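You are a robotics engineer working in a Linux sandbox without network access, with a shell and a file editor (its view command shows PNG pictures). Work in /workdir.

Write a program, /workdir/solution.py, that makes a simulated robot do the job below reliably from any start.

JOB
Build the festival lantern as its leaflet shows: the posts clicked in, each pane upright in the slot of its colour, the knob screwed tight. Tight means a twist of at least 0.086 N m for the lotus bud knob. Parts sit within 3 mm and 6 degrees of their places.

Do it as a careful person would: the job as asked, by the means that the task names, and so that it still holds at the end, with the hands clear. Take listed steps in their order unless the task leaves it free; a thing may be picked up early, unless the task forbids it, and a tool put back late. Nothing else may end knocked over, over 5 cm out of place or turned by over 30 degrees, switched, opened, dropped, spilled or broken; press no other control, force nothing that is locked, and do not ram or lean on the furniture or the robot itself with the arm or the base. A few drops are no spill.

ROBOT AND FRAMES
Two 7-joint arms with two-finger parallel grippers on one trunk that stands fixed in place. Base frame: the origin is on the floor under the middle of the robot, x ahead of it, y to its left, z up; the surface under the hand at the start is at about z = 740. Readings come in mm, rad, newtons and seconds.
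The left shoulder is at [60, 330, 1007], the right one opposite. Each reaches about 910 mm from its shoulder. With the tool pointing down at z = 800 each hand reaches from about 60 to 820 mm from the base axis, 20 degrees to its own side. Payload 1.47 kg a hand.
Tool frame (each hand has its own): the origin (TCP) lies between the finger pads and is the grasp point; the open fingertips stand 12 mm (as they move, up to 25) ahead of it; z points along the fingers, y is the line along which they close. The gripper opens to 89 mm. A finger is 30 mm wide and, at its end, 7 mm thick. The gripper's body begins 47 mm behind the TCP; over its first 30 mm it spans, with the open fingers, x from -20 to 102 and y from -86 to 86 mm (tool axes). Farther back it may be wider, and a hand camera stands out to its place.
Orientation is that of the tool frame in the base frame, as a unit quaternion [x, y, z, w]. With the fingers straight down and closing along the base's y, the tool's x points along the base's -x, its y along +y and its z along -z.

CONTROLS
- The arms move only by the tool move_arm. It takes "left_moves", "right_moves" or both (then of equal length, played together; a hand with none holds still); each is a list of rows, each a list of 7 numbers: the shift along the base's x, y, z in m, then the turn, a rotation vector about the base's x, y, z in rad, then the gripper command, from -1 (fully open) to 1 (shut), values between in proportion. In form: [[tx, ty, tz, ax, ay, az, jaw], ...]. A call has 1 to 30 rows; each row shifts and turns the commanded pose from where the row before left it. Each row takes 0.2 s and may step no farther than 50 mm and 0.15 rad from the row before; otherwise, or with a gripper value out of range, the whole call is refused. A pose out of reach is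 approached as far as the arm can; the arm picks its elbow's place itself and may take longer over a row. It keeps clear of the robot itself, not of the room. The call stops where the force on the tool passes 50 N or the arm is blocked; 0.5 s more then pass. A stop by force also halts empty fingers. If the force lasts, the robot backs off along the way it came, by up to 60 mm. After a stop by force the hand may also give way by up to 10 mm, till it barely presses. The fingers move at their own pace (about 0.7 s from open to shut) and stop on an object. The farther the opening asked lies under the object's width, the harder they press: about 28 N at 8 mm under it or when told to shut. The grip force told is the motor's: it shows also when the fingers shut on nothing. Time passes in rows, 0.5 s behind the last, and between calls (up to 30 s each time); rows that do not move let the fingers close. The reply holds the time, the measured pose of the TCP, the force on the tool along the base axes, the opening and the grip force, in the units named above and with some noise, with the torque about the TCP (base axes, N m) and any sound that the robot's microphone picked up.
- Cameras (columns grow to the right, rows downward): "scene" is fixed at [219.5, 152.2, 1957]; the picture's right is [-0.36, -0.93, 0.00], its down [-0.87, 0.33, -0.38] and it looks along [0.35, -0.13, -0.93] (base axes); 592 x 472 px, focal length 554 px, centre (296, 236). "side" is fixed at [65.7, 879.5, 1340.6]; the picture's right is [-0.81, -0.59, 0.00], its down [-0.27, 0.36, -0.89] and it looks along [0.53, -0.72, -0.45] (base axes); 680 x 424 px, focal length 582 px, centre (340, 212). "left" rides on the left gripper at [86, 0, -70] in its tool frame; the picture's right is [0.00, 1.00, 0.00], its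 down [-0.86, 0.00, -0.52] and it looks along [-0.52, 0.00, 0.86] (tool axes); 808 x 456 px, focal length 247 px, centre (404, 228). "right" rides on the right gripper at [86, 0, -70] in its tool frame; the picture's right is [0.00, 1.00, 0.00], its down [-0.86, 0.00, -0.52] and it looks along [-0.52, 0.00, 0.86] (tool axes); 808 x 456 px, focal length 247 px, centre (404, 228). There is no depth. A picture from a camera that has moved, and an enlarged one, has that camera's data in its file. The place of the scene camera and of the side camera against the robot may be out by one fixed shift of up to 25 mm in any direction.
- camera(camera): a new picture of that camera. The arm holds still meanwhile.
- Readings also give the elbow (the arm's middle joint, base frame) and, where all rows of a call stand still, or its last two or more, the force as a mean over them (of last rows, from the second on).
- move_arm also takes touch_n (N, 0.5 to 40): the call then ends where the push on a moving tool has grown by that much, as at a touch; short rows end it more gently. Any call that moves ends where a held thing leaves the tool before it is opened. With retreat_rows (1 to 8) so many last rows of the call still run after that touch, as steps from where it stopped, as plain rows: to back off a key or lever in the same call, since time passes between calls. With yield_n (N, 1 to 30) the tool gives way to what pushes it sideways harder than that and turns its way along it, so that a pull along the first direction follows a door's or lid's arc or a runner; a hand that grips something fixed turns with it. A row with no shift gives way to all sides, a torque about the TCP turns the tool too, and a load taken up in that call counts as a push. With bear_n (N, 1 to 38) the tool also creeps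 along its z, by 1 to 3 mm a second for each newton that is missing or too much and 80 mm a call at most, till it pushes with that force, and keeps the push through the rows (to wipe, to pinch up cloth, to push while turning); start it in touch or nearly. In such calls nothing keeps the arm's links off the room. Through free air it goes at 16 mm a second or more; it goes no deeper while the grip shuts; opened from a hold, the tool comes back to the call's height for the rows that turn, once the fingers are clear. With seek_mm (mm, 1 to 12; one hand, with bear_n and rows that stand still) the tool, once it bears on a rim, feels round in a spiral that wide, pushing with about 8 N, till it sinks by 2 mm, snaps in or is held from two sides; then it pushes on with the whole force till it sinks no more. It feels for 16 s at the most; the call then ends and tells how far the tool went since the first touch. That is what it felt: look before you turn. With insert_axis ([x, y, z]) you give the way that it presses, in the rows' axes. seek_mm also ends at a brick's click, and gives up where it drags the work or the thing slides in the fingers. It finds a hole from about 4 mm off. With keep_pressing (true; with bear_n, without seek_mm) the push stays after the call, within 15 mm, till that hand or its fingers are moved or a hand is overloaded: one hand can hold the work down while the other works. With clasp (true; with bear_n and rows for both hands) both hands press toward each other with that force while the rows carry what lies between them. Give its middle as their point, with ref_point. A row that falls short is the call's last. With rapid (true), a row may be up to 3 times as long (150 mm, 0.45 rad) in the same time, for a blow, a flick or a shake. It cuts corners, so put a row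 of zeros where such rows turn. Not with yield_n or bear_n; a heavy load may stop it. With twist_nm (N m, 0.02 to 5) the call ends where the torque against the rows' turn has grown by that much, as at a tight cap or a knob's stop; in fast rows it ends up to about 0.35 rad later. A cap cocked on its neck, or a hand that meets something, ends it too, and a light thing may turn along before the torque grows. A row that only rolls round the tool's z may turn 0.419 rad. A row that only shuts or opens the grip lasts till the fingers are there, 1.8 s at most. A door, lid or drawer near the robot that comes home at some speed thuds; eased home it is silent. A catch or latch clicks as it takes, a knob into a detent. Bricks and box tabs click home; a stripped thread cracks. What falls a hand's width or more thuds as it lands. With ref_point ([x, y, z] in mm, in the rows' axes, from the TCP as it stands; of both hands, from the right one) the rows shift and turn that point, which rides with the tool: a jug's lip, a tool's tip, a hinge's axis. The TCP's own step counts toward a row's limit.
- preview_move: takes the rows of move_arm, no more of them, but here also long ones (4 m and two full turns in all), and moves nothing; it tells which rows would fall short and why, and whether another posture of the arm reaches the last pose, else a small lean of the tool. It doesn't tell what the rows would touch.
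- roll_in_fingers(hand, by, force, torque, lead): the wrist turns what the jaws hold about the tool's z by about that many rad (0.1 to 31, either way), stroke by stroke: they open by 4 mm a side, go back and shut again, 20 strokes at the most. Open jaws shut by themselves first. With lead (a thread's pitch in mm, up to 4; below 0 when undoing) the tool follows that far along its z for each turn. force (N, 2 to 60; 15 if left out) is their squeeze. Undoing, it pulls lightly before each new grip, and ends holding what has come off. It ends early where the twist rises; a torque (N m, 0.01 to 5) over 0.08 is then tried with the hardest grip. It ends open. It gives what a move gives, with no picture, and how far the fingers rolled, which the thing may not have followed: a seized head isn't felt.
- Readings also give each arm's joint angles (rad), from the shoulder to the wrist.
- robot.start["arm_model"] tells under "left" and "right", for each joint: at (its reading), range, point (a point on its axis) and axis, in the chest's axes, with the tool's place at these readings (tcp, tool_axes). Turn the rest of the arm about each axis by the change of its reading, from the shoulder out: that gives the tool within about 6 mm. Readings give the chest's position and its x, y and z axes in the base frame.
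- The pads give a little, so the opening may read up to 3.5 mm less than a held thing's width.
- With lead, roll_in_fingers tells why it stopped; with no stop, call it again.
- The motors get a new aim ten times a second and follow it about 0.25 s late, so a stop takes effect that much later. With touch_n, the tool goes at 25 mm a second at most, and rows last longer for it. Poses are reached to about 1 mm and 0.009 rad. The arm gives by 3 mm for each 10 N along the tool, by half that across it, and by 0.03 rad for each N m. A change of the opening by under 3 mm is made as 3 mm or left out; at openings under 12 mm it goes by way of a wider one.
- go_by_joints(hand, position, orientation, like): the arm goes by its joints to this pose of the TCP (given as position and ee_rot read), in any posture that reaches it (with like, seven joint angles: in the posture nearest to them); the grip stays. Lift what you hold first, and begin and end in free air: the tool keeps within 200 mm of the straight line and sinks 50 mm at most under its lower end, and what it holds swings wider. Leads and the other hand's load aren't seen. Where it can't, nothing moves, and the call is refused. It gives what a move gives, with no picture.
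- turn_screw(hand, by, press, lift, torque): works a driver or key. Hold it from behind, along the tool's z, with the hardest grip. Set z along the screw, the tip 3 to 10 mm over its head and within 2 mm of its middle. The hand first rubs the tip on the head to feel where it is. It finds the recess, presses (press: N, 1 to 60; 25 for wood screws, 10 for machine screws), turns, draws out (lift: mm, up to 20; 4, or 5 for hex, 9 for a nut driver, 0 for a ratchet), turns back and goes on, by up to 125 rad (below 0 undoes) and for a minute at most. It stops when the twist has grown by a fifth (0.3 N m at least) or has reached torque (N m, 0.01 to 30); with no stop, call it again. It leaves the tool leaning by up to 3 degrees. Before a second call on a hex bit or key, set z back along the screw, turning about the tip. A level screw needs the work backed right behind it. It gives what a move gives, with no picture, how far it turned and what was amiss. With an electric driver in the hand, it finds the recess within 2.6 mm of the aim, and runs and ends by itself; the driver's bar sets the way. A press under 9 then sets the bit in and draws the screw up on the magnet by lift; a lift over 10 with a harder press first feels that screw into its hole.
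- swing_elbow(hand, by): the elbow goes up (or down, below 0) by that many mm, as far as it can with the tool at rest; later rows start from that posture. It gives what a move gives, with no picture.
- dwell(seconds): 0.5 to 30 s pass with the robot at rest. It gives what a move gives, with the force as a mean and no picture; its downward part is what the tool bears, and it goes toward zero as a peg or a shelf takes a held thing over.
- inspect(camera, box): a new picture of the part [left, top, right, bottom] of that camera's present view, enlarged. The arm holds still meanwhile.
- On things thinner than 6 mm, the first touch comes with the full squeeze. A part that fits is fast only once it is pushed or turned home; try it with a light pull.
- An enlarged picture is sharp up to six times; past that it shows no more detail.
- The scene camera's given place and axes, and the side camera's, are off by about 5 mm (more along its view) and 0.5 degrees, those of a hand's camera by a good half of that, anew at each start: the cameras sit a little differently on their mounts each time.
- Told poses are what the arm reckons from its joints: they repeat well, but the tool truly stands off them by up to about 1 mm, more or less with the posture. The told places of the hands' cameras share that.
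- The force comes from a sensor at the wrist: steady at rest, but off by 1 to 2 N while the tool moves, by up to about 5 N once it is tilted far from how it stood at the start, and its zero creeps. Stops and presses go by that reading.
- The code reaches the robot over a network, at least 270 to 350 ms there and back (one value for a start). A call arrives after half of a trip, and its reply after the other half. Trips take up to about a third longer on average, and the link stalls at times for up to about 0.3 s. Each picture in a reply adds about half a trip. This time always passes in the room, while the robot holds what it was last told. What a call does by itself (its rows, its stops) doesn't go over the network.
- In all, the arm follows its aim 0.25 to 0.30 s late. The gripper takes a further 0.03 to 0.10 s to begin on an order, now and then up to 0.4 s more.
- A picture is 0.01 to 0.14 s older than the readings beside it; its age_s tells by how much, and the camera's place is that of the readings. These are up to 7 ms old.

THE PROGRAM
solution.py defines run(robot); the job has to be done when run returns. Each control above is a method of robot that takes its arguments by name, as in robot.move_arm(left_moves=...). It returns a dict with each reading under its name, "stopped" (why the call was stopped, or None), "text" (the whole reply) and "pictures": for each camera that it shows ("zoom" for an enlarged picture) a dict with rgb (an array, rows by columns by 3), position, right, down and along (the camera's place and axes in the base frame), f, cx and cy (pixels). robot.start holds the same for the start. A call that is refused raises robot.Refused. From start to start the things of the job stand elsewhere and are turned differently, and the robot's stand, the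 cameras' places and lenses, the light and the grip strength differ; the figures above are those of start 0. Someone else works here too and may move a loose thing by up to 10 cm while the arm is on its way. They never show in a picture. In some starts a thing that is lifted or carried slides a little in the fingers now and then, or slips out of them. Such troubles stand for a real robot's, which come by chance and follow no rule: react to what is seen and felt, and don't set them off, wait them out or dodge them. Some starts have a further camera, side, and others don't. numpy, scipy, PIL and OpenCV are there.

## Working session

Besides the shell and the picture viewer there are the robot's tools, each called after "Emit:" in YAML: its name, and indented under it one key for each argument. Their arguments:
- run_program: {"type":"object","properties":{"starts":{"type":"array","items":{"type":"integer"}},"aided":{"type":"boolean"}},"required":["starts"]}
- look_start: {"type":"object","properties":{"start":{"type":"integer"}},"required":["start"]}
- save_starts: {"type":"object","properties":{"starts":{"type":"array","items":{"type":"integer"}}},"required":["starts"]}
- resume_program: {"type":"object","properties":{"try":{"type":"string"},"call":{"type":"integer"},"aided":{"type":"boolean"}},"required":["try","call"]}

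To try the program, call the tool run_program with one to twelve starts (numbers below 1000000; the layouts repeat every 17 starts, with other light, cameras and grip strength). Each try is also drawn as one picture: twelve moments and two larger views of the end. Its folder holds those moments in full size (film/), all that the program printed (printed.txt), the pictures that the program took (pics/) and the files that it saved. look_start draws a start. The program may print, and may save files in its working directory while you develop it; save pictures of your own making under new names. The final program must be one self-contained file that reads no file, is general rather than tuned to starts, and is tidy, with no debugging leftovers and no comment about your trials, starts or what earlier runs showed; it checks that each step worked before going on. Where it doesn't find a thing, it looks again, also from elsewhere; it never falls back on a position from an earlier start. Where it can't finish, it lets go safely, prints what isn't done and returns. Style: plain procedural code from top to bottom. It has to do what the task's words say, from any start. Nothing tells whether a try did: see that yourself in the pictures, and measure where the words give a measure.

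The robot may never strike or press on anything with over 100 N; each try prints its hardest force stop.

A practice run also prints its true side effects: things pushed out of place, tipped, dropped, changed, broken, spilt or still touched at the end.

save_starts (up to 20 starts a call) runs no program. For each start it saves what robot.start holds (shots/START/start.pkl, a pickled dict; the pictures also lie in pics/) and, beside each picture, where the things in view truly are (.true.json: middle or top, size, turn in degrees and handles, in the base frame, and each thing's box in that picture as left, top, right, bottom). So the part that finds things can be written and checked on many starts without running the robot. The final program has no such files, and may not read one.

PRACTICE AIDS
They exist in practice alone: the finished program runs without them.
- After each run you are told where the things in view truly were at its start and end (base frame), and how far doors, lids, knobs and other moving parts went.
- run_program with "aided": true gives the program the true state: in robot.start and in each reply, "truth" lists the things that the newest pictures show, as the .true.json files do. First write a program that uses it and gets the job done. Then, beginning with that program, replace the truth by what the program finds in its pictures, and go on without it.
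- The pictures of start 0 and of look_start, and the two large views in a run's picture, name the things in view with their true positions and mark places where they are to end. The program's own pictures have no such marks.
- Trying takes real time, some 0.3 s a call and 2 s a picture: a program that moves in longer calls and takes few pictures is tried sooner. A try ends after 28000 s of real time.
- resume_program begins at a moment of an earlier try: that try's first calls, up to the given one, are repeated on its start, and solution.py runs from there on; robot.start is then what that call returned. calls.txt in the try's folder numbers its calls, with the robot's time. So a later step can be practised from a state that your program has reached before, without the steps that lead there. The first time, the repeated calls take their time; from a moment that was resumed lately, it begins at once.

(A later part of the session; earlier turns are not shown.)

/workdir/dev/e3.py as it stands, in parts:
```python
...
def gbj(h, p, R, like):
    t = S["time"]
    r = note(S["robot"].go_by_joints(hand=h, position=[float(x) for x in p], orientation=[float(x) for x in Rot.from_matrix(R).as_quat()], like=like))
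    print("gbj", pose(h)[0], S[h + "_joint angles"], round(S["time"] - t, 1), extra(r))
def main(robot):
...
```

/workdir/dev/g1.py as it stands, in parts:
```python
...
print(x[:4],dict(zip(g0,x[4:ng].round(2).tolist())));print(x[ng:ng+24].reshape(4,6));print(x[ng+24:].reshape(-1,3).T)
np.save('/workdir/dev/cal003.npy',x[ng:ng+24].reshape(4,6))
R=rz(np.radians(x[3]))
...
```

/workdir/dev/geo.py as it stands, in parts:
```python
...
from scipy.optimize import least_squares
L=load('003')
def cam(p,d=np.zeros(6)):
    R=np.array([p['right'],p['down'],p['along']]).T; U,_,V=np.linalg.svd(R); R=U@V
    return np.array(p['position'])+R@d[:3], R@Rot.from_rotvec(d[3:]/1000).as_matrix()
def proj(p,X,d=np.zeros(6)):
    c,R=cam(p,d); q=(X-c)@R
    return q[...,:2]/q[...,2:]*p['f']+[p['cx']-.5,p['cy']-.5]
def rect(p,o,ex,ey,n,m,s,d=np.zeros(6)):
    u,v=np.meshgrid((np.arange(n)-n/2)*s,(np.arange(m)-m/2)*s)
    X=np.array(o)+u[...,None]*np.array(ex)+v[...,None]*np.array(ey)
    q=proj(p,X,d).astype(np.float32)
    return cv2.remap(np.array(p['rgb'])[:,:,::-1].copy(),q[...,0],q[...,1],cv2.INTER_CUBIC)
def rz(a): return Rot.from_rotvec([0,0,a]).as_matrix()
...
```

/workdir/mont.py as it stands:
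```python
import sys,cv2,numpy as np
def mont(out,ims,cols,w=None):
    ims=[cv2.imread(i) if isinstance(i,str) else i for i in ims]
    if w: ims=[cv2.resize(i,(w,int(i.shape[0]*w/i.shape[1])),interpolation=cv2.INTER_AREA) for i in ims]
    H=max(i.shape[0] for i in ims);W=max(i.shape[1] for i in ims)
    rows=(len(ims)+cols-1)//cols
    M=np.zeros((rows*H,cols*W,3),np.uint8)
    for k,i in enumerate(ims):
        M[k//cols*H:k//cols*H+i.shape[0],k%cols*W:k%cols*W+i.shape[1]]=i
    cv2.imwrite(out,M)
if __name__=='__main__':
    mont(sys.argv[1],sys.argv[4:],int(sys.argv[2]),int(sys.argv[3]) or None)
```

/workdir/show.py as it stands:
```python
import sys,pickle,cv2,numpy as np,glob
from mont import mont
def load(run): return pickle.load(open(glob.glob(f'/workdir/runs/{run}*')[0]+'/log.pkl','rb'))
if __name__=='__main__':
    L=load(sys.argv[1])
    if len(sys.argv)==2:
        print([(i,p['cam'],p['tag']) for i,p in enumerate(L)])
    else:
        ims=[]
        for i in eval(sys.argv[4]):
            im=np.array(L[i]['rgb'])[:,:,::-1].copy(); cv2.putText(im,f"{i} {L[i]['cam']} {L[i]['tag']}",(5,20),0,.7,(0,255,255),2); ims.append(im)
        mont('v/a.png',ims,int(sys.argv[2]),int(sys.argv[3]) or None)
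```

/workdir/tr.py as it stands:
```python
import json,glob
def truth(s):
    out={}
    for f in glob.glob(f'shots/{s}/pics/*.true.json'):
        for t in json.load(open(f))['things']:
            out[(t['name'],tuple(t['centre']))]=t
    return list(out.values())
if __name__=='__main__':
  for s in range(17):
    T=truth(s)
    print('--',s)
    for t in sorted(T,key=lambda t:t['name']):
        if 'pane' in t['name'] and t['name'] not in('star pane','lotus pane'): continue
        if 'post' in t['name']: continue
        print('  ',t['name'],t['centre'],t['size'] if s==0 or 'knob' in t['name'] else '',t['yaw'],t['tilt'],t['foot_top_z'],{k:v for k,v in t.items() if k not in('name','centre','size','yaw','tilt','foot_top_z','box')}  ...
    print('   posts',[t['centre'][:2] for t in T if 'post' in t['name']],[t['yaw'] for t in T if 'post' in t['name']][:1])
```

Emit:
resume_program:
  try: "004_start1"
  call: 124
  aided: true

```text
start 1: the program ran to its end; ended at 303 s after 54 calls; force stops 0; side effects: none; picture: runs/005_start1/film.png
truly, at the start (base frame, mm): lantern base middle [612.0, -111.0, 756.0], turned -78.0 degrees; lantern lamp middle [783.0, -28.0, 790.0], turned 53.0 degrees; shadow drum middle [887.0, -209.0, 768.0], turned 171.0 degrees; carp pane middle [664.0, -299.0, 805.0], turned -91.0 degrees; star pane middle [769.0, -300.0, 805.0], turned -91.0 degrees; lotus pane middle [594.0, -298.0, 805.0], turned -91.0 degrees; moon pane middle [699.0, -300.0, 805.0], turned -91.0 degrees; hare pane middle [629.0, -299.0, 805.0], turned -91.0 degrees; drum pane middle [734.0, -300.0, 805.0], turned -91.0 degrees; top frame middle [616.0, 284.0, 772.0], turned -106.0 degrees; lantern roof middle [674.0, -514.0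, 762.0], turned 21.0 degrees; lantern post middle [593.0, 101.0, 813.0], turned -95.0 degrees; lantern post middle [633.0, 98.0, 813.0], turned -95.0 degrees; lantern post middle [673.0, 95.0, 813.0], turned -95.0 degrees; lantern post middle [590.0, 62.0, 813.0], turned -95.0 degrees; lantern post middle [629.0, 58.0, 813.0], turned -95.0 degrees
truly, at the end (base frame, mm): lantern base middle [499.0, -77.0, 756.0], turned -76.0 degrees; lantern lamp middle [499.0, -76.0, 808.0], turned 55.0 degrees; shadow drum middle [886.0, -209.0, 768.0], turned 169.0 degrees; carp pane middle [664.0, -299.0, 805.0], turned -91.0 degrees; star pane middle [769.0, -300.0, 805.0], turned -91.0 degrees; lotus pane middle [594.0, -298.0, 805.0], turned -91.0 degrees; moon pane middle [699.0, -300.0, 805.0], turned -91.0 degrees; hare pane middle [627.0, -299.0, 805.0], turned -91.0 degrees; drum pane middle [734.0, -300.0, 805.0], turned -91.0 degrees; top frame middle [616.0, 284.0, 772.0], turned -106.0 degrees; lantern roof middle [674.0, -514.0, 762.0], turned 21.0 degrees; lantern post middle [556.0, -21.0, 827.0], turned -70.0 degrees; lantern post middle [632.0, 98.0, 813.0], turned -95.0 degrees; lantern post middle [672.0, 95.0, 813.0], turned -95.0 degrees; lantern post middle [480.0, 1.0, 826.0], turned -90.0 degrees; lantern post middle [629.0, 58.0, 813.0], turned -95.0 degrees
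e': [629.0, 58.0, 813.0], 'size': [12.0, 12.0, 136.0], 'yaw': -95.0, 'tilt': 0, 'foot_top_z': [745.0, 881.0]}], 'pictures': {}}
{'stopped': None, 'text': 'every row is in reach', 'every row is in reach': '', 'truth': [{'name': 'lantern base', 'centre': [499.0, -77.0, 756.0], 'size': [216.0, 187.0, 32.0], 'yaw': -76.0, 'tilt': 0, 'foot_top_z': [740.0, 772.0]}, {'name': 'lantern lamp', 'centre': [499.0, -76.0, 808.0], 'size': [30.0, 30.0, 100.0], 'yaw': 55.0, 'tilt': 0, 'foot_top_z': [758.0, 858.0]}, {'name': 'shadow drum', 'centre': [886.0, -209.0, 768.0], 'size': [54.0, 54.0, 56.0], 'yaw': 169.0, 'tilt': 0, 'foot_top_z': [740.0, 796.0]}, {'name': 'carp pane', 'centre': [664.0, -299.0, 805.0], 'size': [59.0, 5.0, 118.0], 'yaw': -91.0, 'tilt': 0, 'foot_top_z': [746.0, 864.0]}, {'name': 'star pane', 'centre': [769.0, -300.0, 805.0], 'size': [59.0, 5.0, 118.0], 'yaw': -91.0, 'tilt': 0, 'foot_top_z': [746.0, 864.0]}, {'name': 'lotus pane', 'centre': [594.0, -298.0, 805.0], 'size': [59.0, 5.0, 118.0], 'yaw': -91.0, 'tilt': 0, 'foot_top_z': [746.0, 864.0]}, {'name': 'moon pane', 'centre': [699.0, -300.0, 805.0], 'size': [59.0, 5.0, 118.0], 'yaw': -91.0, 'tilt': 0, 'foot_top_z': [746.0, 864.0]}, {'name': 'hare pane', 'centre': [627.0, -299.0, 805.0], 'size': [59.0, 5.0, 118.0], 'yaw': -91.0, 'tilt': 2, 'foot_top_z': [746.0, 864.0]}, {'name': 'drum pane', 'centre': [734.0, -300.0, 805.0], 'size': [59.0, 5.0, 118.0], 'yaw': -91.0, 'tilt': 0, 'foot_top_z': [746.0, 864.0]}, {'name': 'top frame', 'centre': [616.0, 284.0, 772.0], 'size': [179.0, 157.0, 64.0], 'yaw': -106.0, 'tilt': 0, 'foot_top_z': [740.0, 804.0]}, {'name': 'lantern roof', 'centre': [674.0, -514.0, 762.0], 'size': [208.0, 180.0, 44.0], 'yaw': 21.0, 'tilt': 0, 'foot_top_z': [740.0, 784.0]}, {'name': 'lantern post', 'centre':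 [556.0, -21.0, 827.0], 'size': [12.0, 12.0, 136.0], 'yaw': -70.0, 'tilt': 0, 'foot_top_z': [759.0, 895.0]}, {'name': 'lantern post', 'centre': [632.0, 98.0, 813.0], 'size': [12.0, 12.0, 136.0], 'yaw': -95.0, 'tilt': 0, 'foot_top_z': [745.0, 881.0]}, {'name': 'lantern post', 'centre': [672.0, 95.0, 813.0], 'size': [12.0, 12.0, 136.0], 'yaw': -95.0, 'tilt': 0, 'foot_top_z': [745.0, 881.0]}, {'name': 'lantern post', 'centre': [480.0, 1.0, 826.0], 'size': [12.0, 12.0, 136.0], 'yaw': -90.0, 'tilt': 0, 'foot_top_z': [758.0, 894.0]}, {'name': 'lantern post', 'centre': [629.0, 58.0, 813.0], 'size': [12.0, 12.0, 136.0], 'yaw': -95.0, 'tilt': 0, 'foot_top_z': [745.0, 881.0]}], 'pictures': {}}
```

```bash
cd /workdir; d=$(ls -d runs/* | tail -1); cat $d/printed.txt | sed -E 's/ +/ /g; s/(err \[[^]]*\]) \[[^]]*\]/\1/' | cut -c1-230 | head -50
```

```text
[0.03, -0.272, -0.187, 2.225, -0.054, 1.183, -0.131] [-1.1, 0.534, 1.337, 1.679, 2.608, -1.358, -2.822]
gbj [ 450.6 -400.3 999.8] [-0.216, -0.265, 0.033, 2.222, 0.012, 1.183, -0.185] 5.8 
gbj [ 450. 400.1 1000.4] [-0.187, -0.267, 0.009, 2.222, 0.002, 1.185, -0.18] 1.4 
go left [483. -2. 950.] err [-0.4 0.8 0.1] F [0.0, -0.1, 0.0] w 31.7 t 219.0 
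[0.264, 0.264, 0.449, 1.787, -0.129, 1.124, 0.234]
rel [0, 0, 0] moved [ 0.3 -1.1 0.2] [0. 0. 0.] z 950.3 F [0.1, 0.0, 0.0] []
rel [0.5, 0, 0] moved [ 1.3 0.2 -0.1] [0. 0. 0.] z 950.2 F [0.0, 0.2, -0.1] []
rel [0.5, 0, 0] moved [0. 0. 0.] [0. 0. 0.] z 950.2 F [0.1, 0.1, 0.0] []
rel [0.5, 0, 0] moved [ 0.7 -0.2 0. ] [0. 0. 0.] z 950.2 F [0.1, 0.2, 0.2] []
rel [-0.5, 0, 0] moved [-1.2 0.3 0. ] [0. 0. 0.] z 950.2 F [0.2, 0.3, -0.1] []
rel [-0.5, 0, 0] moved [0.1 0. 0. ] [0. 0. 0.] z 950.2 F [0.0, 0.2, 0.0] []
rel [-0.5, 0, 0] moved [-0.9 -0.3 0.1] [0. 0. 0.] z 950.3 F [0.2, 0.1, -0.1] []
rel [0, 0.5, 0] moved [ 0.1 1.3 -0.1] [0. 0. 0.] z 950.2 F [-0.1, 0.0, 0.1] []
rel [0, -0.5, 0] moved [-0.3 -1.2 0. ] [0. 0. 0.] z 950.2 F [0.0, 0.0, 0.1] []
rel [0, 0, -3] moved [ 0.4 0. -3.3] [0. 0. 0.] z 946.9 F [-0.1, 0.0, 0.0] []
rel [0, 0, -3] moved [-0.2 -0.1 -2.8] [0. 0. 0.] z 944.1 F [0.0, 0.0, 0.2] []
rel [0, 0, -10] moved [ -0.5 0.7 -10.4] [0. 0. 0.] z 933.7 F [0.1, 0.1, -0.2] []
go left [483. -2. 875.] err [1.2 0. 0.2] F [-0.2, -0.1, -0.2] w 31.7 t 238.9 
still left [484. -1.8 875.1] F [-0.2, 0.2, 0.1] T [-0.03, -0.02, -0.01] w 12.0 28.2 t 240.4 
rel [0, 0, 4] moved [-0.2 -0.1 3.9] [0. 0. 0.] z 879.0 F [0.2, 0.0, -0.2] []
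rel [0, 0, -4] moved [ 0.1 -0.5 -4.1] [0. 0. 0.] z 874.9 F [-0.1, -0.2, 0.5] []
rel [0, 0, -3] moved [ 0.5 -0.4 -0.1] [ 0.1 -0. -0. ] z 874.8 F [-1.3, 1.0, 5.0] []
rel [0, 0, -3] moved [ 0.2 -0.3 0.3] [-0.2 -0.2 0. ] z 875.1 F [-0.9, 0.9, 9.1] []
rel [0, 0, -3] moved [ 1.2 -0.8 -0.4] [-0.1 -0.3 0.1] z 874.7 F [-0.6, 1.0, 13.0] []
rel [0, 0, -3] moved [ 1.1 -0.5 -0.2] [-0.1 -0.2 -0.1] z 874.5 F [-0.1, 0.9, 15.4] []
rel [0, 0, -3] moved [ 0.8 -0.6 -0.5] [-0.1 -0.1 -0. ] z 874.0 F [-0.3, 1.1, 19.5] []
still left [487.9 -5.2 847.3] F [-5.4, 6.1, 33.4] T [0.34, 0.38, -0.01] w 12.0 27.8 t 256.4 ['heard: snap']
rel [0, 0, 0] moved [ 0. 0. -0.1] [0. 0. 0.] z 847.2 F [-5.3, 6.2, 33.3] []
still left [487.5 -5.2 847.5] F [0.1, 0.1, 0.7] T [-0.02, 0.02, -0.02] w 31.7 0.0 t 260.1 
go left [483. -2. 930.] err [ -3.6 3. -21.9] F [-0.1, -0.1, 0.2] w 31.7 t 262.2 
[([560.0, -25.0, 827.0], 0), ([483.0, -2.0, 826.0], 0)] [[501.0, -80.0, 756.0]]
still left [4.792e+02 8.000e-01 9.079e+02] F [-0.6, -1.0, 0.1] T [-0.04, 0.02, -0.01] w 6.7 27.2 t 264.9 
go left [483. -2. 915.] err [-3.6 3.3 -7.3] F [0.3, 0.3, 0.2] w 6.7 t 266.2 stopped in row 1 (left hand): the force on the tool changed by as much as was asked; the commanded pose now lies on the row's line, as far along as the to
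still left [482. -1.2 906.3] F [-10.3, 9.8, 38.8] T [0.16, 0.08, 0.02] w 6.7 27.7 t 269.1 
go left [482. -1.2 936.3] err [ -3.8 2.7 -26.6] F [0.4, -1.2, -4.1] w 6.7 t 270.1 
still left [478.7 1.8 910.1] F [0.0, -0.2, 0.3] T [0.02, 0.0, -0.01] w 31.9 0.0 t 271.9 
[([558.0, -22.0, 827.0], 1), ([481.0, 2.0, 826.0], 0)] [[499.0, -76.0, 756.0]]
go left [483. -2. 875.] err [ 0.6 -1. 2.4] F [0.0, 0.0, -0.1] w 31.9 t 273.5 
still left [482.7 -1.6 876.5] F [0.2, 1.4, 0.2] T [0.06, -0.04, -0.02] w 12.0 27.8 t 274.8 
rel [0, 0, 4] moved [ 0.6 -0.9 2.5] [0.2 0.2 0. ] z 879.0 F [0.1, -0.8, -4.6] []
rel [0, 0, -4] moved [ 0.4 0.7 -2.5] [-0.2 -0.2 0.1] z 876.5 F [-1.0, 2.7, -0.7] []
still left [483.4 -2.7 877. ] F [0.0, 0.0, 0.3] T [-0.01, -0.01, -0.01] w 31.7 0.1 t 280.2 
go left [483.4 -2.7 957. ] err [-0.9 0.4 0. ] F [-0.2, 0.0, 0.4] w 31.7 t 281.5 
go left [ 450. 400. 1000.] err [ 0.4 0. -0.3] F [0.3, -0.3, 0.2] w 31.7 t 284.4 
[([556.0, -21.0, 827.0], 0), ([480.0, 1.0, 826.0], 0)] [[499.0, -77.0, 756.0]]
go right [ 700. -230. 980.] err [-0.1 0.7 1.6] F [0.7, 0.0, 0.6] w 24.7 t 287.1 
 [-0.005, 0.354, 0.188, 1.665, -0.096, 0.782, 0.059] [210.1, -321.1, 1264.1]
go right [ 800. -220. 930.] err [-1. -0.4 -1.4] F [0.1, 0.4, 0.0] w 24.7 t 288.9 
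 [0.077, 0.611, 0.061, 1.681, -0.209, 0.068, 0.173] [270.1, -311.2, 1217.1]
go right [ 850. -214. 880.] err [-0.1 0. -0.4] F [0.1, 0.0, -0.3] w 24.7 t 290.3 
```

```bash
cd /workdir; d=$(ls -d runs/* | tail -1); cat $d/printed.txt | sed -E 's/ +/ /g; s/(err \[[^]]*\]) \[[^]]*\]/\1/; s/.truth.: .*//' | cut -c1-600 | tail -n +51; python3 - <<'E'
import sys; sys.path.insert(0,'dev')
import re,json
src=open('dev/geo.py').read().replace("load('003')","load('004')"); exec(src)
cal=dict(zip(['scene','side','right','left'],np.load('dev/cal003.npy')))
def R_(i,o,yaw,n,m,s):
    R=rz(np.radians(yaw)); p=L[i]; return rect(p,o,R[:,0],-R[:,1],n,m,s,cal[p['cam']])
a=R_(0,[616,284,746],-106,500,500,.4); b=R_(4,[674,-514,741],21,500,500,.45); c=R_(1,[631,78,762],-95,300,500,.3); d=R_(2,[762,55,755],-131,400,500,.125)
p=L[10]; e=rect(p,[680,-299-30,760],[1,-.017,0],[0,0,-1],1700,360,.15,cal['side'])
cv2.imwrite('v/a.png',np.vstack([np.hstack([a,b,c,d]),e]))
E
```

```text
 [0.129, 0.873, -0.014, 1.468, -0.204, -0.11, 0.201] [316.1, -297.2, 1155.0]
go right [ 885. -209. 815.] err [0.8 0.1 1.6] F [0.2, 0.1, -0.1] w 24.7 t 291.8 ['the right wrist leant on something, up to 5 N']
 [0.148, 1.152, -0.045, 1.185, -0.18, -0.161, 0.199] [345.9, -289.0, 1078.0]
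go right [ 800. -220. 930.] err [ 0. -0.3 -1.1] F [0.5, -0.1, 0.4] w 24.7 t 293.6 ['the right wrist leant on something, up to 6 N']
 [0.129, 0.618, -0.009, 1.73, -0.197, -0.08, 0.199] [271.1, -302.9, 1215.0]
go right [ 650. -200. 950.] err [ 0. -0.5 -0.9] F [0.2, 0.6, 0.6] w 24.7 t 295.2 
 [0.337, 0.188, -0.159, 2.339, -0.169, -0.26, 0.168] [162.9, -303.2, 1284.9]
go right [500. -80. 920.] err [0.1 0.1 0.7] F [0.3, -0.2, 0.0] w 24.7 t 297.1 
 [0.585, 0.007, -0.065, 2.702, 0.005, -0.44, -0.01] [107.1, -302.9, 1300.0]
go right [ 500. -80. 1000.] err [0.4 0.7 0.1] F [0.0, 0.3, -0.1] w 24.7 t 299.5 
 [0.485, 0.105, 0.031, 1.82, 0.002, 1.218, -0.009] [132.0, -290.0, 1293.0]
go right [ 594. -298. 1000.] err [-0.3 1. 0.2] F [-0.2, 0.1, -0.1] w 24.7 t 302.0 
 [0.155, 0.204, -0.105, 1.691, 0.021, 1.251, -1.504] [170.1, -317.9, 1282.8]
{'stopped': None, 'text': 'right hand would fall short: row 2, 3 (row 2: the arm is stretched; short by 56.0 mm and 0.0 rad; no clear posture reaches the last pose from here)', 'right hand would fall short': 'row 2, 3 (row 2: the arm is stretched; short by 56.0 mm and 0.0 rad; no clear posture reaches the last pose from here)', 
{'stopped': None, 'text': 'every row is in reach', 'every row is in reach': '', 
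```

View /workdir/v/a.png

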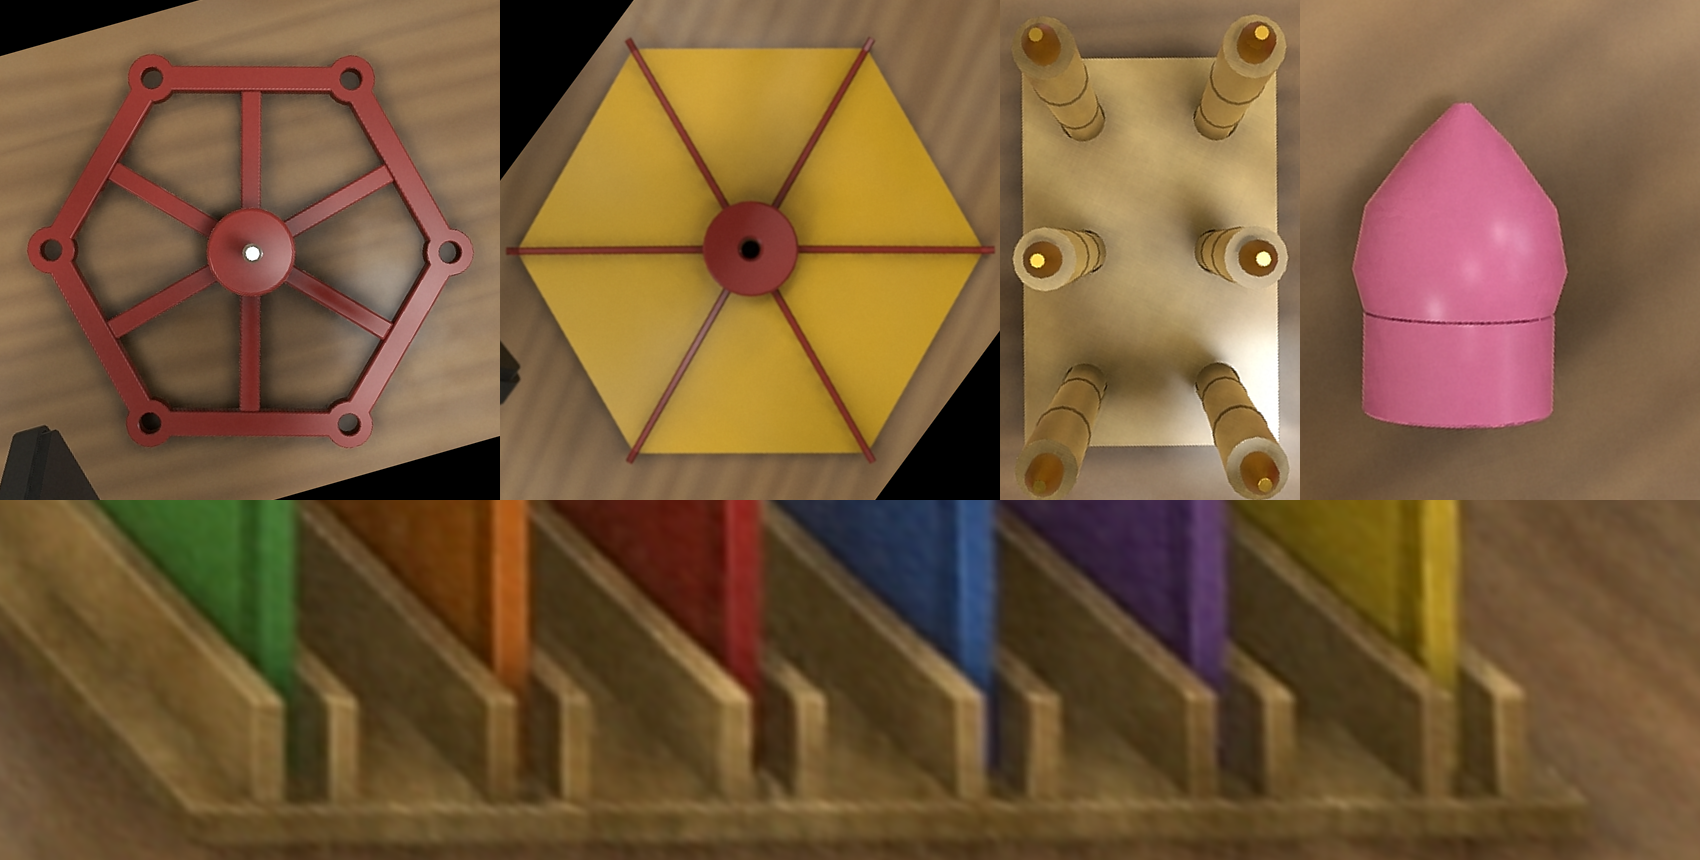

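```bash
cd /workdir
python3 - <<'E'
import sys,pickle; sys.path.insert(0,'dev')
exec(open('dev/geo.py').read().replace("load('003')","None"))
cal=np.load('dev/cal003.npy')
d=pickle.load(open('shots/1/start.pkl','rb')); p=d['pictures']['scene']
uv=np.array([(35,31),(253,29.5),(261,162),(72,165)])
def cs(x):
    R=rz(x[2]); w,h,l=x[3:]
    return np.array([[h*np.sin(l),w/2,h*np.cos(l)],[h*np.sin(l),-w/2,h*np.cos(l)],[0,-w/2,0],[0,w/2,0]])@R.T+[x[0],x[1],744]
r=least_squares(lambda x:(proj(p,cs(x),cal[0])+.5-uv).ravel(),[850,200,0,420,300,.4]); print(r.x,np.degrees(r.x[5]),r.fun.round(1))
ims=[]
for s in range(17):
    p=pickle.load(open(f'shots/{s}/start.pkl','rb'))['pictures']['scene']
    im=rect(p,[600,0,740],[0,-1,0],[-1,0,0],320,220,5)
    for x in (200,400,800,1000): im[int(110-(x-600)/5),::4]=(0,255,255)
    ims.append(im)
mont('v/a.png',ims,6)
# arm overlay
def fk(m,q):
    T=np.eye(3);t=np.zeros(3);P=[];Ax=[]
    for i in range(7):
        a=np.array(m['axis'][i]);o=np.array(m['point'][i]);P.append(T@o+t);Ax.append(T@a)
        R=Rot.from_rotvec(a*(q[i]-m['at'][i])).as_matrix(); t=T@(o-R@o)+t;T=T@R
    return np.array(P)+[0,0,1007],np.array(Ax),T@m['tcp']+t+[0,0,1007],T@np.array(m['tool_axes']).T
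out=[]
for s,c,h,box in [(1,'scene','right',(320,230,592,440)),(1,'side','right',None),(3,'scene','left',(0,250,272,460)),(3,'side','left',None),(10,'scene','left',(300,0,520,170)),(10,'side','left',None)]:
    d=pickle.load(open(f'shots/{s}/start.pkl','rb')); p=d['pictures'][c]; k=600/(box[2]-box[0]) if box else 600/680; box=box or (0,0,680,424)
    im=cv2.resize(np.array(p['rgb'])[box[1]:box[3],box[0]:box[2],::-1].copy(),None,fx=k,fy=k,interpolation=cv2.INTER_CUBIC)
    dd=cal[['scene','side'].index(c)] if s==1 else np.zeros(6)
    for h in ('left','right'):
        P,Ax,t,R=fk(d['arm_model'][h],d[h+'_joint angles'])
        K=P[4]+Ax[4]*((P[3]-P[4])@Ax[4]); J=P[6]-R[:,2]*97
        for X,r,col in [(P[3],60,(255,0,0)),(K,45,(255,0,0)),((K+P[4])/2,45,(255,0,0)),(P[4],45,(0,0,255)),(P[4]+Ax[5]*40,5,(0,160,0)),(J,45,(0,0,255)),(P[6],40,(0,0,255)),(t+R@[86,0,-70],15,(0,255,255)),(t,3,(0,255,255))]:
            q=(proj(p,X,dd)-box[:2])*k; cv2.circle(im,tuple(q.astype(int).tolist()),int(abs(k*r*p['f']/((X-p['position'])@p['along']))),col,1)
    out.append(im)
mont('v/b.png',out,3)
E
```

```text
[ 8.48403571e+02  1.80923051e+02 -3.35877093e-03  4.23800329e+02
  2.97567621e+02  5.64370319e-01] 32.33603733703585 [-0.1  0.5  0.7 -0.5 -0.8  0.2  0.1 -0.2]
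```

View /workdir/v/a.png

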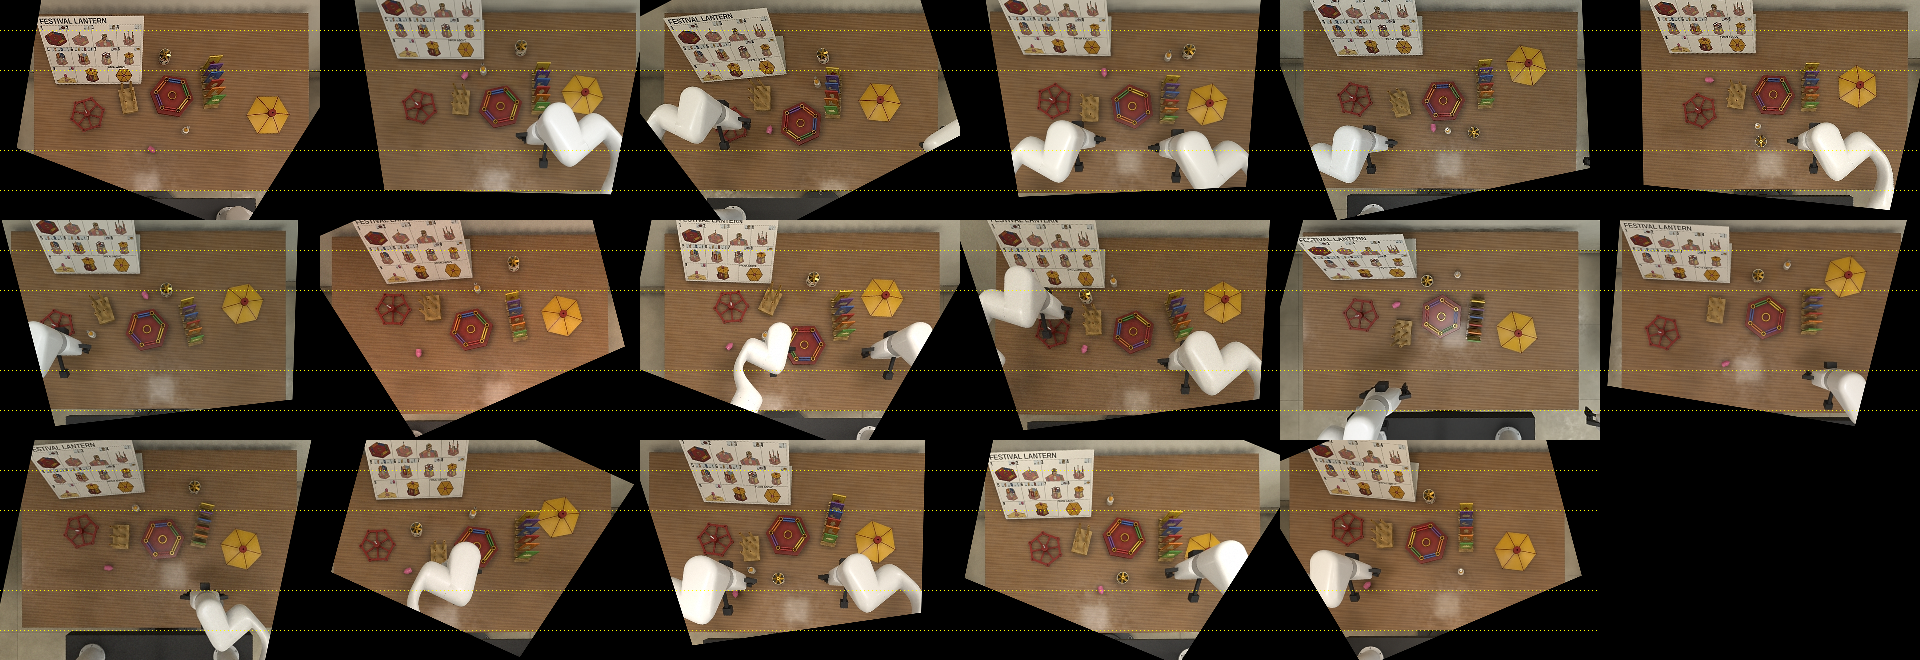

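View /workdir/v/b.png

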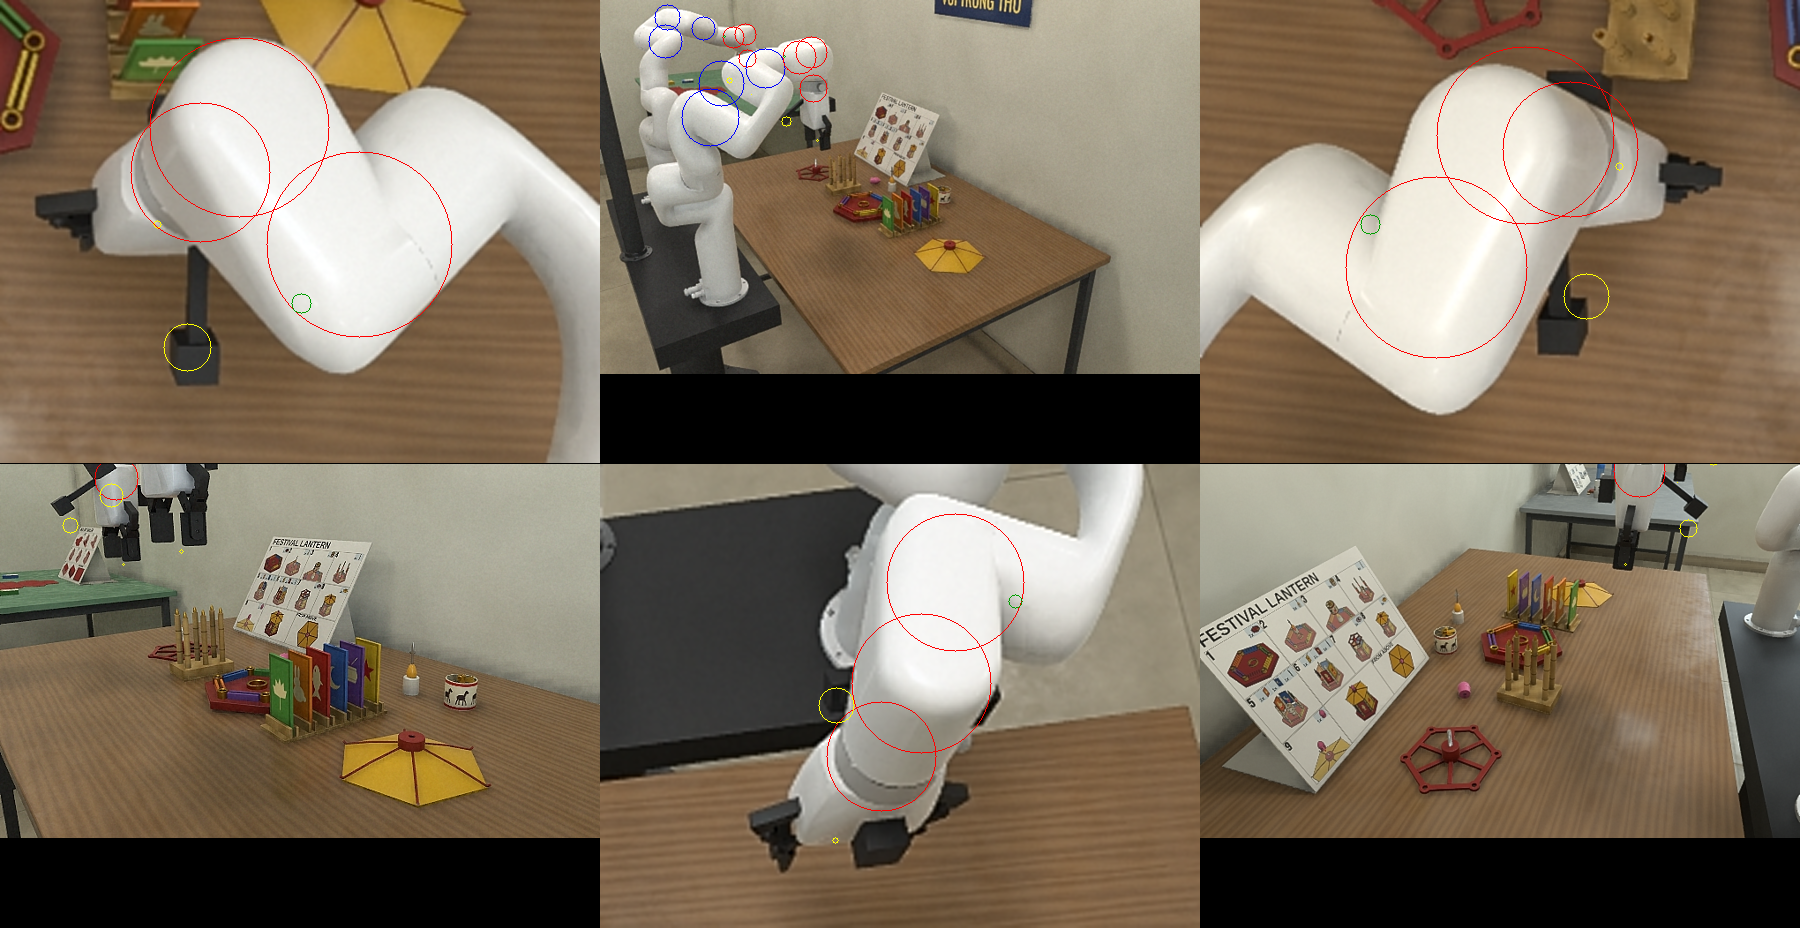

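```bash
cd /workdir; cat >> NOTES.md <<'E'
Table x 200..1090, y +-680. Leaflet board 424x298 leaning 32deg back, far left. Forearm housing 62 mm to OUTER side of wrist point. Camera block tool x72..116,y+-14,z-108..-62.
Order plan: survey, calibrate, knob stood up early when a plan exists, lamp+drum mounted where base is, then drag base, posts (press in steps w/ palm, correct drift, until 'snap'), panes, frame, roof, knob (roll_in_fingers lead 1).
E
cat > src/10_head.py <<'E'
"""Build the festival lantern as its leaflet shows.

The parts are found by matching their shapes to the pictures. Each is carried with a grip that
was checked for reach and clearance, measured again in the fingers just over its place, set in
under force watch and looked at afterwards. Lengths are in mm, angles in rad, forces in N.
"""
import itertools
import math

import cv2
import numpy as np
from scipy.optimize import linear_sum_assignment
from scipy.spatial import ConvexHull, cKDTree
from scipy.spatial.transform import Rotation

TABLE = 740.0
TABLE_X, TABLE_Y = (200.0, 1090.0), (-700.0, 700.0)
HANDS = ("left", "right")
OTHER = {"left": "right", "right": "left"}
SIDE = {"left": 1.0, "right": -1.0}
PANE_ORDER = ("orange", "blue", "green", "yellow", "red", "purple")
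POST_CIRCLE = 80.0
SLOT_CIRCLE = POST_CIRCLE * math.cos(math.pi / 6)
FLOOR = 18.0
UP = np.array([0.0, 0.0, 1.0])
DEG = math.pi / 180

STATE = {}
THINGS = {}


# ---------------------------------------------------------------- geometry

def vec(*values):
    return np.array(values, float)


def norm(v):
    return float(np.linalg.norm(v))


def unit(v):
    return v / (np.linalg.norm(v, axis=-1, keepdims=True) + 1e-12)


def wrap(angle):
    return (angle + math.pi) % (2 * math.pi) - math.pi


def heading(v):
    return math.atan2(v[1], v[0])


def turn(rotvec):
    return cv2.Rodrigues(np.asarray(rotvec, float))[0]


def rotvec(R):
    return Rotation.from_matrix(R).as_rotvec()


def spin(angle):
    return turn(angle * UP)


def align(a, b):
    """The least rotation that takes the unit vector a to b."""
    axis = np.cross(a, b)
    return turn(unit(axis) * math.atan2(norm(axis), a @ b))


def tool_axes(yaw, tilt):
    """Fingers down, camera towards yaw; tilt leans the fingertips that way, camera on top."""
    c, s = math.cos(tilt), math.sin(tilt)
    return spin(yaw) @ np.array([[c, 0, s], [0, -1, 0], [s, 0, -c]])


def compose(a, b):
    """A pose is a pair (position, axes). This gives b, told in a's frame, in a's parent frame."""
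    return a[0] + a[1] @ b[0], a[1] @ b[1]


def invert(a):
    return -a[1].T @ a[0], a[1].T


def carry(pose, points):
    return points @ pose[1].T + pose[0]


def shifted(pose, shift):
    return pose[0] + shift, pose[1]


def span(reach, step):
    count = int(round(reach / step))
    return np.arange(-count, count + 1) * step


def grid(xs, ys, zs=(0.0,)):
    return np.array(list(itertools.product(xs, ys, zs)), float)


E
cat > src/20_shapes.py <<'E'
# ---------------------------------------------------------------- shapes
# A shape has convex solids (planes), points on them (skin), coloured dots, fixed edges, and rods
# (pieces of round bodies, whose outline depends on the viewpoint). Its origin is the middle of
# its foot.

def add_solid(shape, corners, colour, step=4.0):
    corners = np.array(corners, float)
    hull = ConvexHull(corners)
    shape["planes"].append(np.unique(hull.equations.round(4), axis=0))
    random = np.random.default_rng(len(shape["planes"]))
    for (a, b, c), plane in zip(corners[hull.simplices], hull.equations):
        n = math.ceil(max(norm(b - a), norm(c - a), norm(c - b)) / step)
        mix = np.array([(i, j) for i in range(n + 1) for j in range(n + 1 - i)]) / n
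        if plane[2] > -0.99 or np.ptp(corners[:, 0]) < 100:
            shape["skin"].append(a + mix @ [b - a, c - a])
        count = int(norm(np.cross(b - a, c - a)) / step ** 2 / 2 + random.random())
        dots = random.dirichlet([1, 1, 1], count) @ [a, b, c]
        shape["dots"].append(np.c_[dots, np.tile(plane[:3], (count, 1))])
        shape["colours"] += [colour] * count


def add_line(shape, a, b, step=3.0):
    a, b = vec(*a), vec(*b)
    n = math.ceil(norm(b - a) / step)
    along = (np.arange(n)[:, None] + 0.5) / n
    shape["edges"].append(np.c_[a + along * (b - a), np.tile(unit(b - a), (n, 1))])


def circle(radius, z, count, at=(0, 0)):
    angles = np.arange(count) * 2 * math.pi / count
    return np.c_[at[0] + radius * np.cos(angles), at[1] + radius * np.sin(angles), np.full(count, z)]


def add_circle(shape, radius, z, at=(0, 0)):
    count = int(np.clip(2.5 * radius, 14, 48))
    shape["edges"].append(np.c_[circle(radius, z, count, at), np.cross(UP, circle(1, 0, count))])


def add_round(shape, profile, colour, at=(0, 0), outline=True):
    """A convex round body; the profile lists (radius, height) from the foot up."""
    sides = 16 if max(r for r, _ in profile) > 8 else 10
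    add_solid(shape, np.vstack([circle(r, z, sides, at) for r, z in profile]), colour)
    for (r0, z0), (r1, z1) in zip(profile, profile[1:] if outline else []):
        n = math.ceil((z1 - z0) / 2)
        for t in (np.arange(n) + 0.5) / n:
            shape["rods"].append([*at, z0 + t * (z1 - z0), r0 + t * (r1 - r0), (r1 - r0) / (z1 - z0)])


def add_bar(shape, xs, ys, zs, colour, angle=0.0, edges="top"):
    R = spin(angle)
    add_solid(shape, grid(xs, ys, zs) @ R.T, colour)
    ring = [(xs[0], ys[0]), (xs[1], ys[0]), (xs[1], ys[1]), (xs[0], ys[1])]
    for a, b in zip(ring, ring[1:] + ring[:1]):
        add_line(shape, R @ [*a, zs[1]], R @ [*b, zs[1]])
        if edges == "all":
            add_line(shape, R @ [*a, zs[0]], R @ [*b, zs[0]])
            add_line(shape, R @ [*a, zs[0]], R @ [*a, zs[1]])


def add_hexagon(shape, radius, z):
    corners = circle(radius, z, 6)
    for a, b in zip(corners, np.roll(corners, 1, axis=0)):
        add_line(shape, a, b, 4.0)


def draw_base(shape):
    add_solid(shape, np.vstack([circle(107.6, 4, 6), circle(107.6, 17.6, 6)]), "lacquer", 6.0)
    add_hexagon(shape, 107.6, 17.6)
    add_round(shape, [(19.8, FLOOR), (19.8, 25.6)], None, outline=False)
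    add_circle(shape, 19.8, 25.6)
    add_circle(shape, 16.0, 25.6)
    for k, corner in enumerate(circle(POST_CIRCLE, 0, 6)):
        add_round(shape, [(9.6, FLOOR), (9.6, 31.4)], None, corner[:2], outline=False)
        add_circle(shape, 9.6, 31.4, corner[:2])
        add_circle(shape, 6.3, 31.4, corner[:2])
        for rail in ((-7.4, -3.1), (3.1, 7.4)):
            add_bar(shape, SLOT_CIRCLE + vec(*rail), (-29.5, 29.5), (FLOOR, 29.8), None, (60 * k + 30) * DEG)


def draw_lamp(shape):
    add_round(shape, [(15, 0), (15, 32), (12, 34)], "white")
    add_round(shape, [(9, 34), (10, 42), (6.5, 52), (3, 58)], "flame")
    add_round(shape, [(2.5, 58), (2.5, 94), (0.7, 100)], None)
    add_round(shape, [(6, 80), (6, 82)], None)
    for radius, z in ((15, 0), (15, 32), (9, 34), (6, 82)):
        add_circle(shape, radius, z)


def draw_drum(shape):
    add_round(shape, [(27, 0), (27, 50)], "paper")
    add_round(shape, [(7, 50), (7, 56)], "gold")
    for radius, z in ((27, 0.5), (27, 5.5), (27, 44.5), (27, 49.5), (25.5, 50), (7, 56), (3, 56)):
        add_circle(shape, radius, z)


def draw_post(shape):
    add_round(shape, [(6, 0), (6, 124)], "bamboo")
    add_round(shape, [(3.3, 124), (3.3, 130), (0.9, 136)], "gold")
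    for radius, z in ((6, 0), (6.1, 43.5), (6.1, 46.5), (6.1, 88.5), (6.1, 91.5), (6, 124), (3.3, 124)):
        add_circle(shape, radius, z)


def draw_pane(shape):
    add_bar(shape, (-29.5, 29.5), (-2.5, 2.5), (0, 118), "own", edges="all")


def draw_frame(shape):
    add_round(shape, [(16, 0), (16, 31.5)], "lacquer")
    add_round(shape, [(3, 32), (3, 62), (2, 64)], None)
    add_circle(shape, 15.7, 31.7)
    for k, corner in enumerate(circle(POST_CIRCLE, 0, 6)):
        add_round(shape, [(9.5, 0), (9.5, 5.8)], "lacquer", corner[:2], outline=False)
        add_circle(shape, 9.5, 5.8, corner[:2])
        add_circle(shape, 4.3, 5.8, corner[:2])
        add_bar(shape, SLOT_CIRCLE + vec(-5, 5), (-32, 32), (0, 5.8), "lacquer", (60 * k + 30) * DEG)
        add_bar(shape, (14, SLOT_CIRCLE - 4), (-4, 4), (0, 5), "lacquer", (60 * k + 30) * DEG)


def draw_roof(shape):
    add_solid(shape, np.vstack([circle(104, 0, 6), circle(104, 2, 6), circle(18, 28, 6)]), "silk", 6.0)
    add_hexagon(shape, 104, 2)
    add_round(shape, [(18, 28), (18, 43.5)], "lacquer")
    add_circle(shape, 17.7, 43.7)
    add_circle(shape, 4, 43.5)
    for k, side in itertools.product(range(6), (-1.5, 1.5)):
        add_line(shape, spin(60 * k * DEG) @ [22, side, 28], spin(60 * k * DEG) @ [100, side, 4.4])


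def draw_knob(shape):
    add_round(shape, [(12, 0), (12, 13.5)], "pink")
    add_round(shape, [(12, 13.5), (13.3, 19.3), (12.2, 27), (7.4, 34), (1.2, 40)], "pink")
    for radius, z in ((12, 0), (12, 13.5), (3.2, 0)):
        add_circle(shape, radius, z)


def draw_block(shape):
    add_bar(shape, (-58, 58), (-38, 38), (0, 22), "bamboo")


def draw_rack(shape):
    add_bar(shape, (-35, 35), (-105, 105), (0, 6), "bamboo")
    for slot, wall in itertools.product(range(6), ((-7.6, -3.6), (3.6, 7.6))):
        add_bar(shape, (-35, 35), 35 * slot - 87.5 + vec(*wall), (6, 22), "bamboo")


def draw_leaflet(shape):
    board = [(0, 212, 4), (0, -212, 4), (159, -212, 256), (159, 212, 256)]
    add_solid(shape, board + [(x + 4, y, z - 3) for x, y, z in board], "white", 12.0)
    for a, b in zip(board, board[1:] + board[:1]):
        add_line(shape, a, b, 6.0)


def make_shape(draw):
    shape = {"planes": [], "skin": [], "dots": [], "colours": [], "edges": [], "rods": []}
    draw(shape)
    skin = np.vstack(shape["skin"])
    _, kept = np.unique(np.round(skin / 2.5), axis=0, return_index=True)
    middle = (skin.min(axis=0) + skin.max(axis=0)) / 2
    known = np.array([colour is not None for colour in shape["colours"]])
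    return {"skin": skin[kept], "middle": middle, "radius": np.linalg.norm(skin - middle, axis=1).max(),
            "planes": np.vstack(shape["planes"]),
            "starts": np.cumsum([0] + [len(planes) for planes in shape["planes"][:-1]]),
            "dots": np.vstack(shape["dots"])[known],
            "colours": np.array([colour for colour in shape["colours"] if colour]),
            "edges": np.vstack(shape["edges"]), "rods": np.array(shape["rods"]).reshape(-1, 5)}


SHAPES = {kind: make_shape(draw) for kind, draw in (
    ("base", draw_base), ("lamp", draw_lamp), ("drum", draw_drum), ("post", draw_post),
    ("pane", draw_pane), ("frame", draw_frame), ("roof", draw_roof), ("knob", draw_knob),
    ("block", draw_block), ("rack", draw_rack), ("leaflet", draw_leaflet))}
ROUND = ("lamp", "drum", "post", "knob")
SYMMETRY = {"base": 6, "frame": 6, "roof": 6, "pane": 2, "block": 2, "rack": 2, "leaflet": 1}


# ---------------------------------------------------------------- what is known of the things
# A thing with a host stands in or on it and moves with it. A lost thing has no known place.

def add_thing(name, kind, pose=None, host=None, colour=None):
    THINGS[name] = {"name": name, "kind": kind, "shape": SHAPES[kind], "colour": colour, "host": host,
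                    "pose": pose or (vec(0, 0, 0), np.eye(3)), "lost": pose is None, "hand": None}
    return THINGS[name]


def family(thing):
    riders = [t for t in THINGS.values() if t["host"] == thing["name"]]
    return [thing] + [member for rider in riders for member in family(rider)]


def set_pose(thing, pose):
    move = compose(pose, invert(thing["pose"]))
    for member in family(thing)[1:]:
        member["pose"] = compose(move, member["pose"])
    thing["pose"] = pose


def middle_of(thing):
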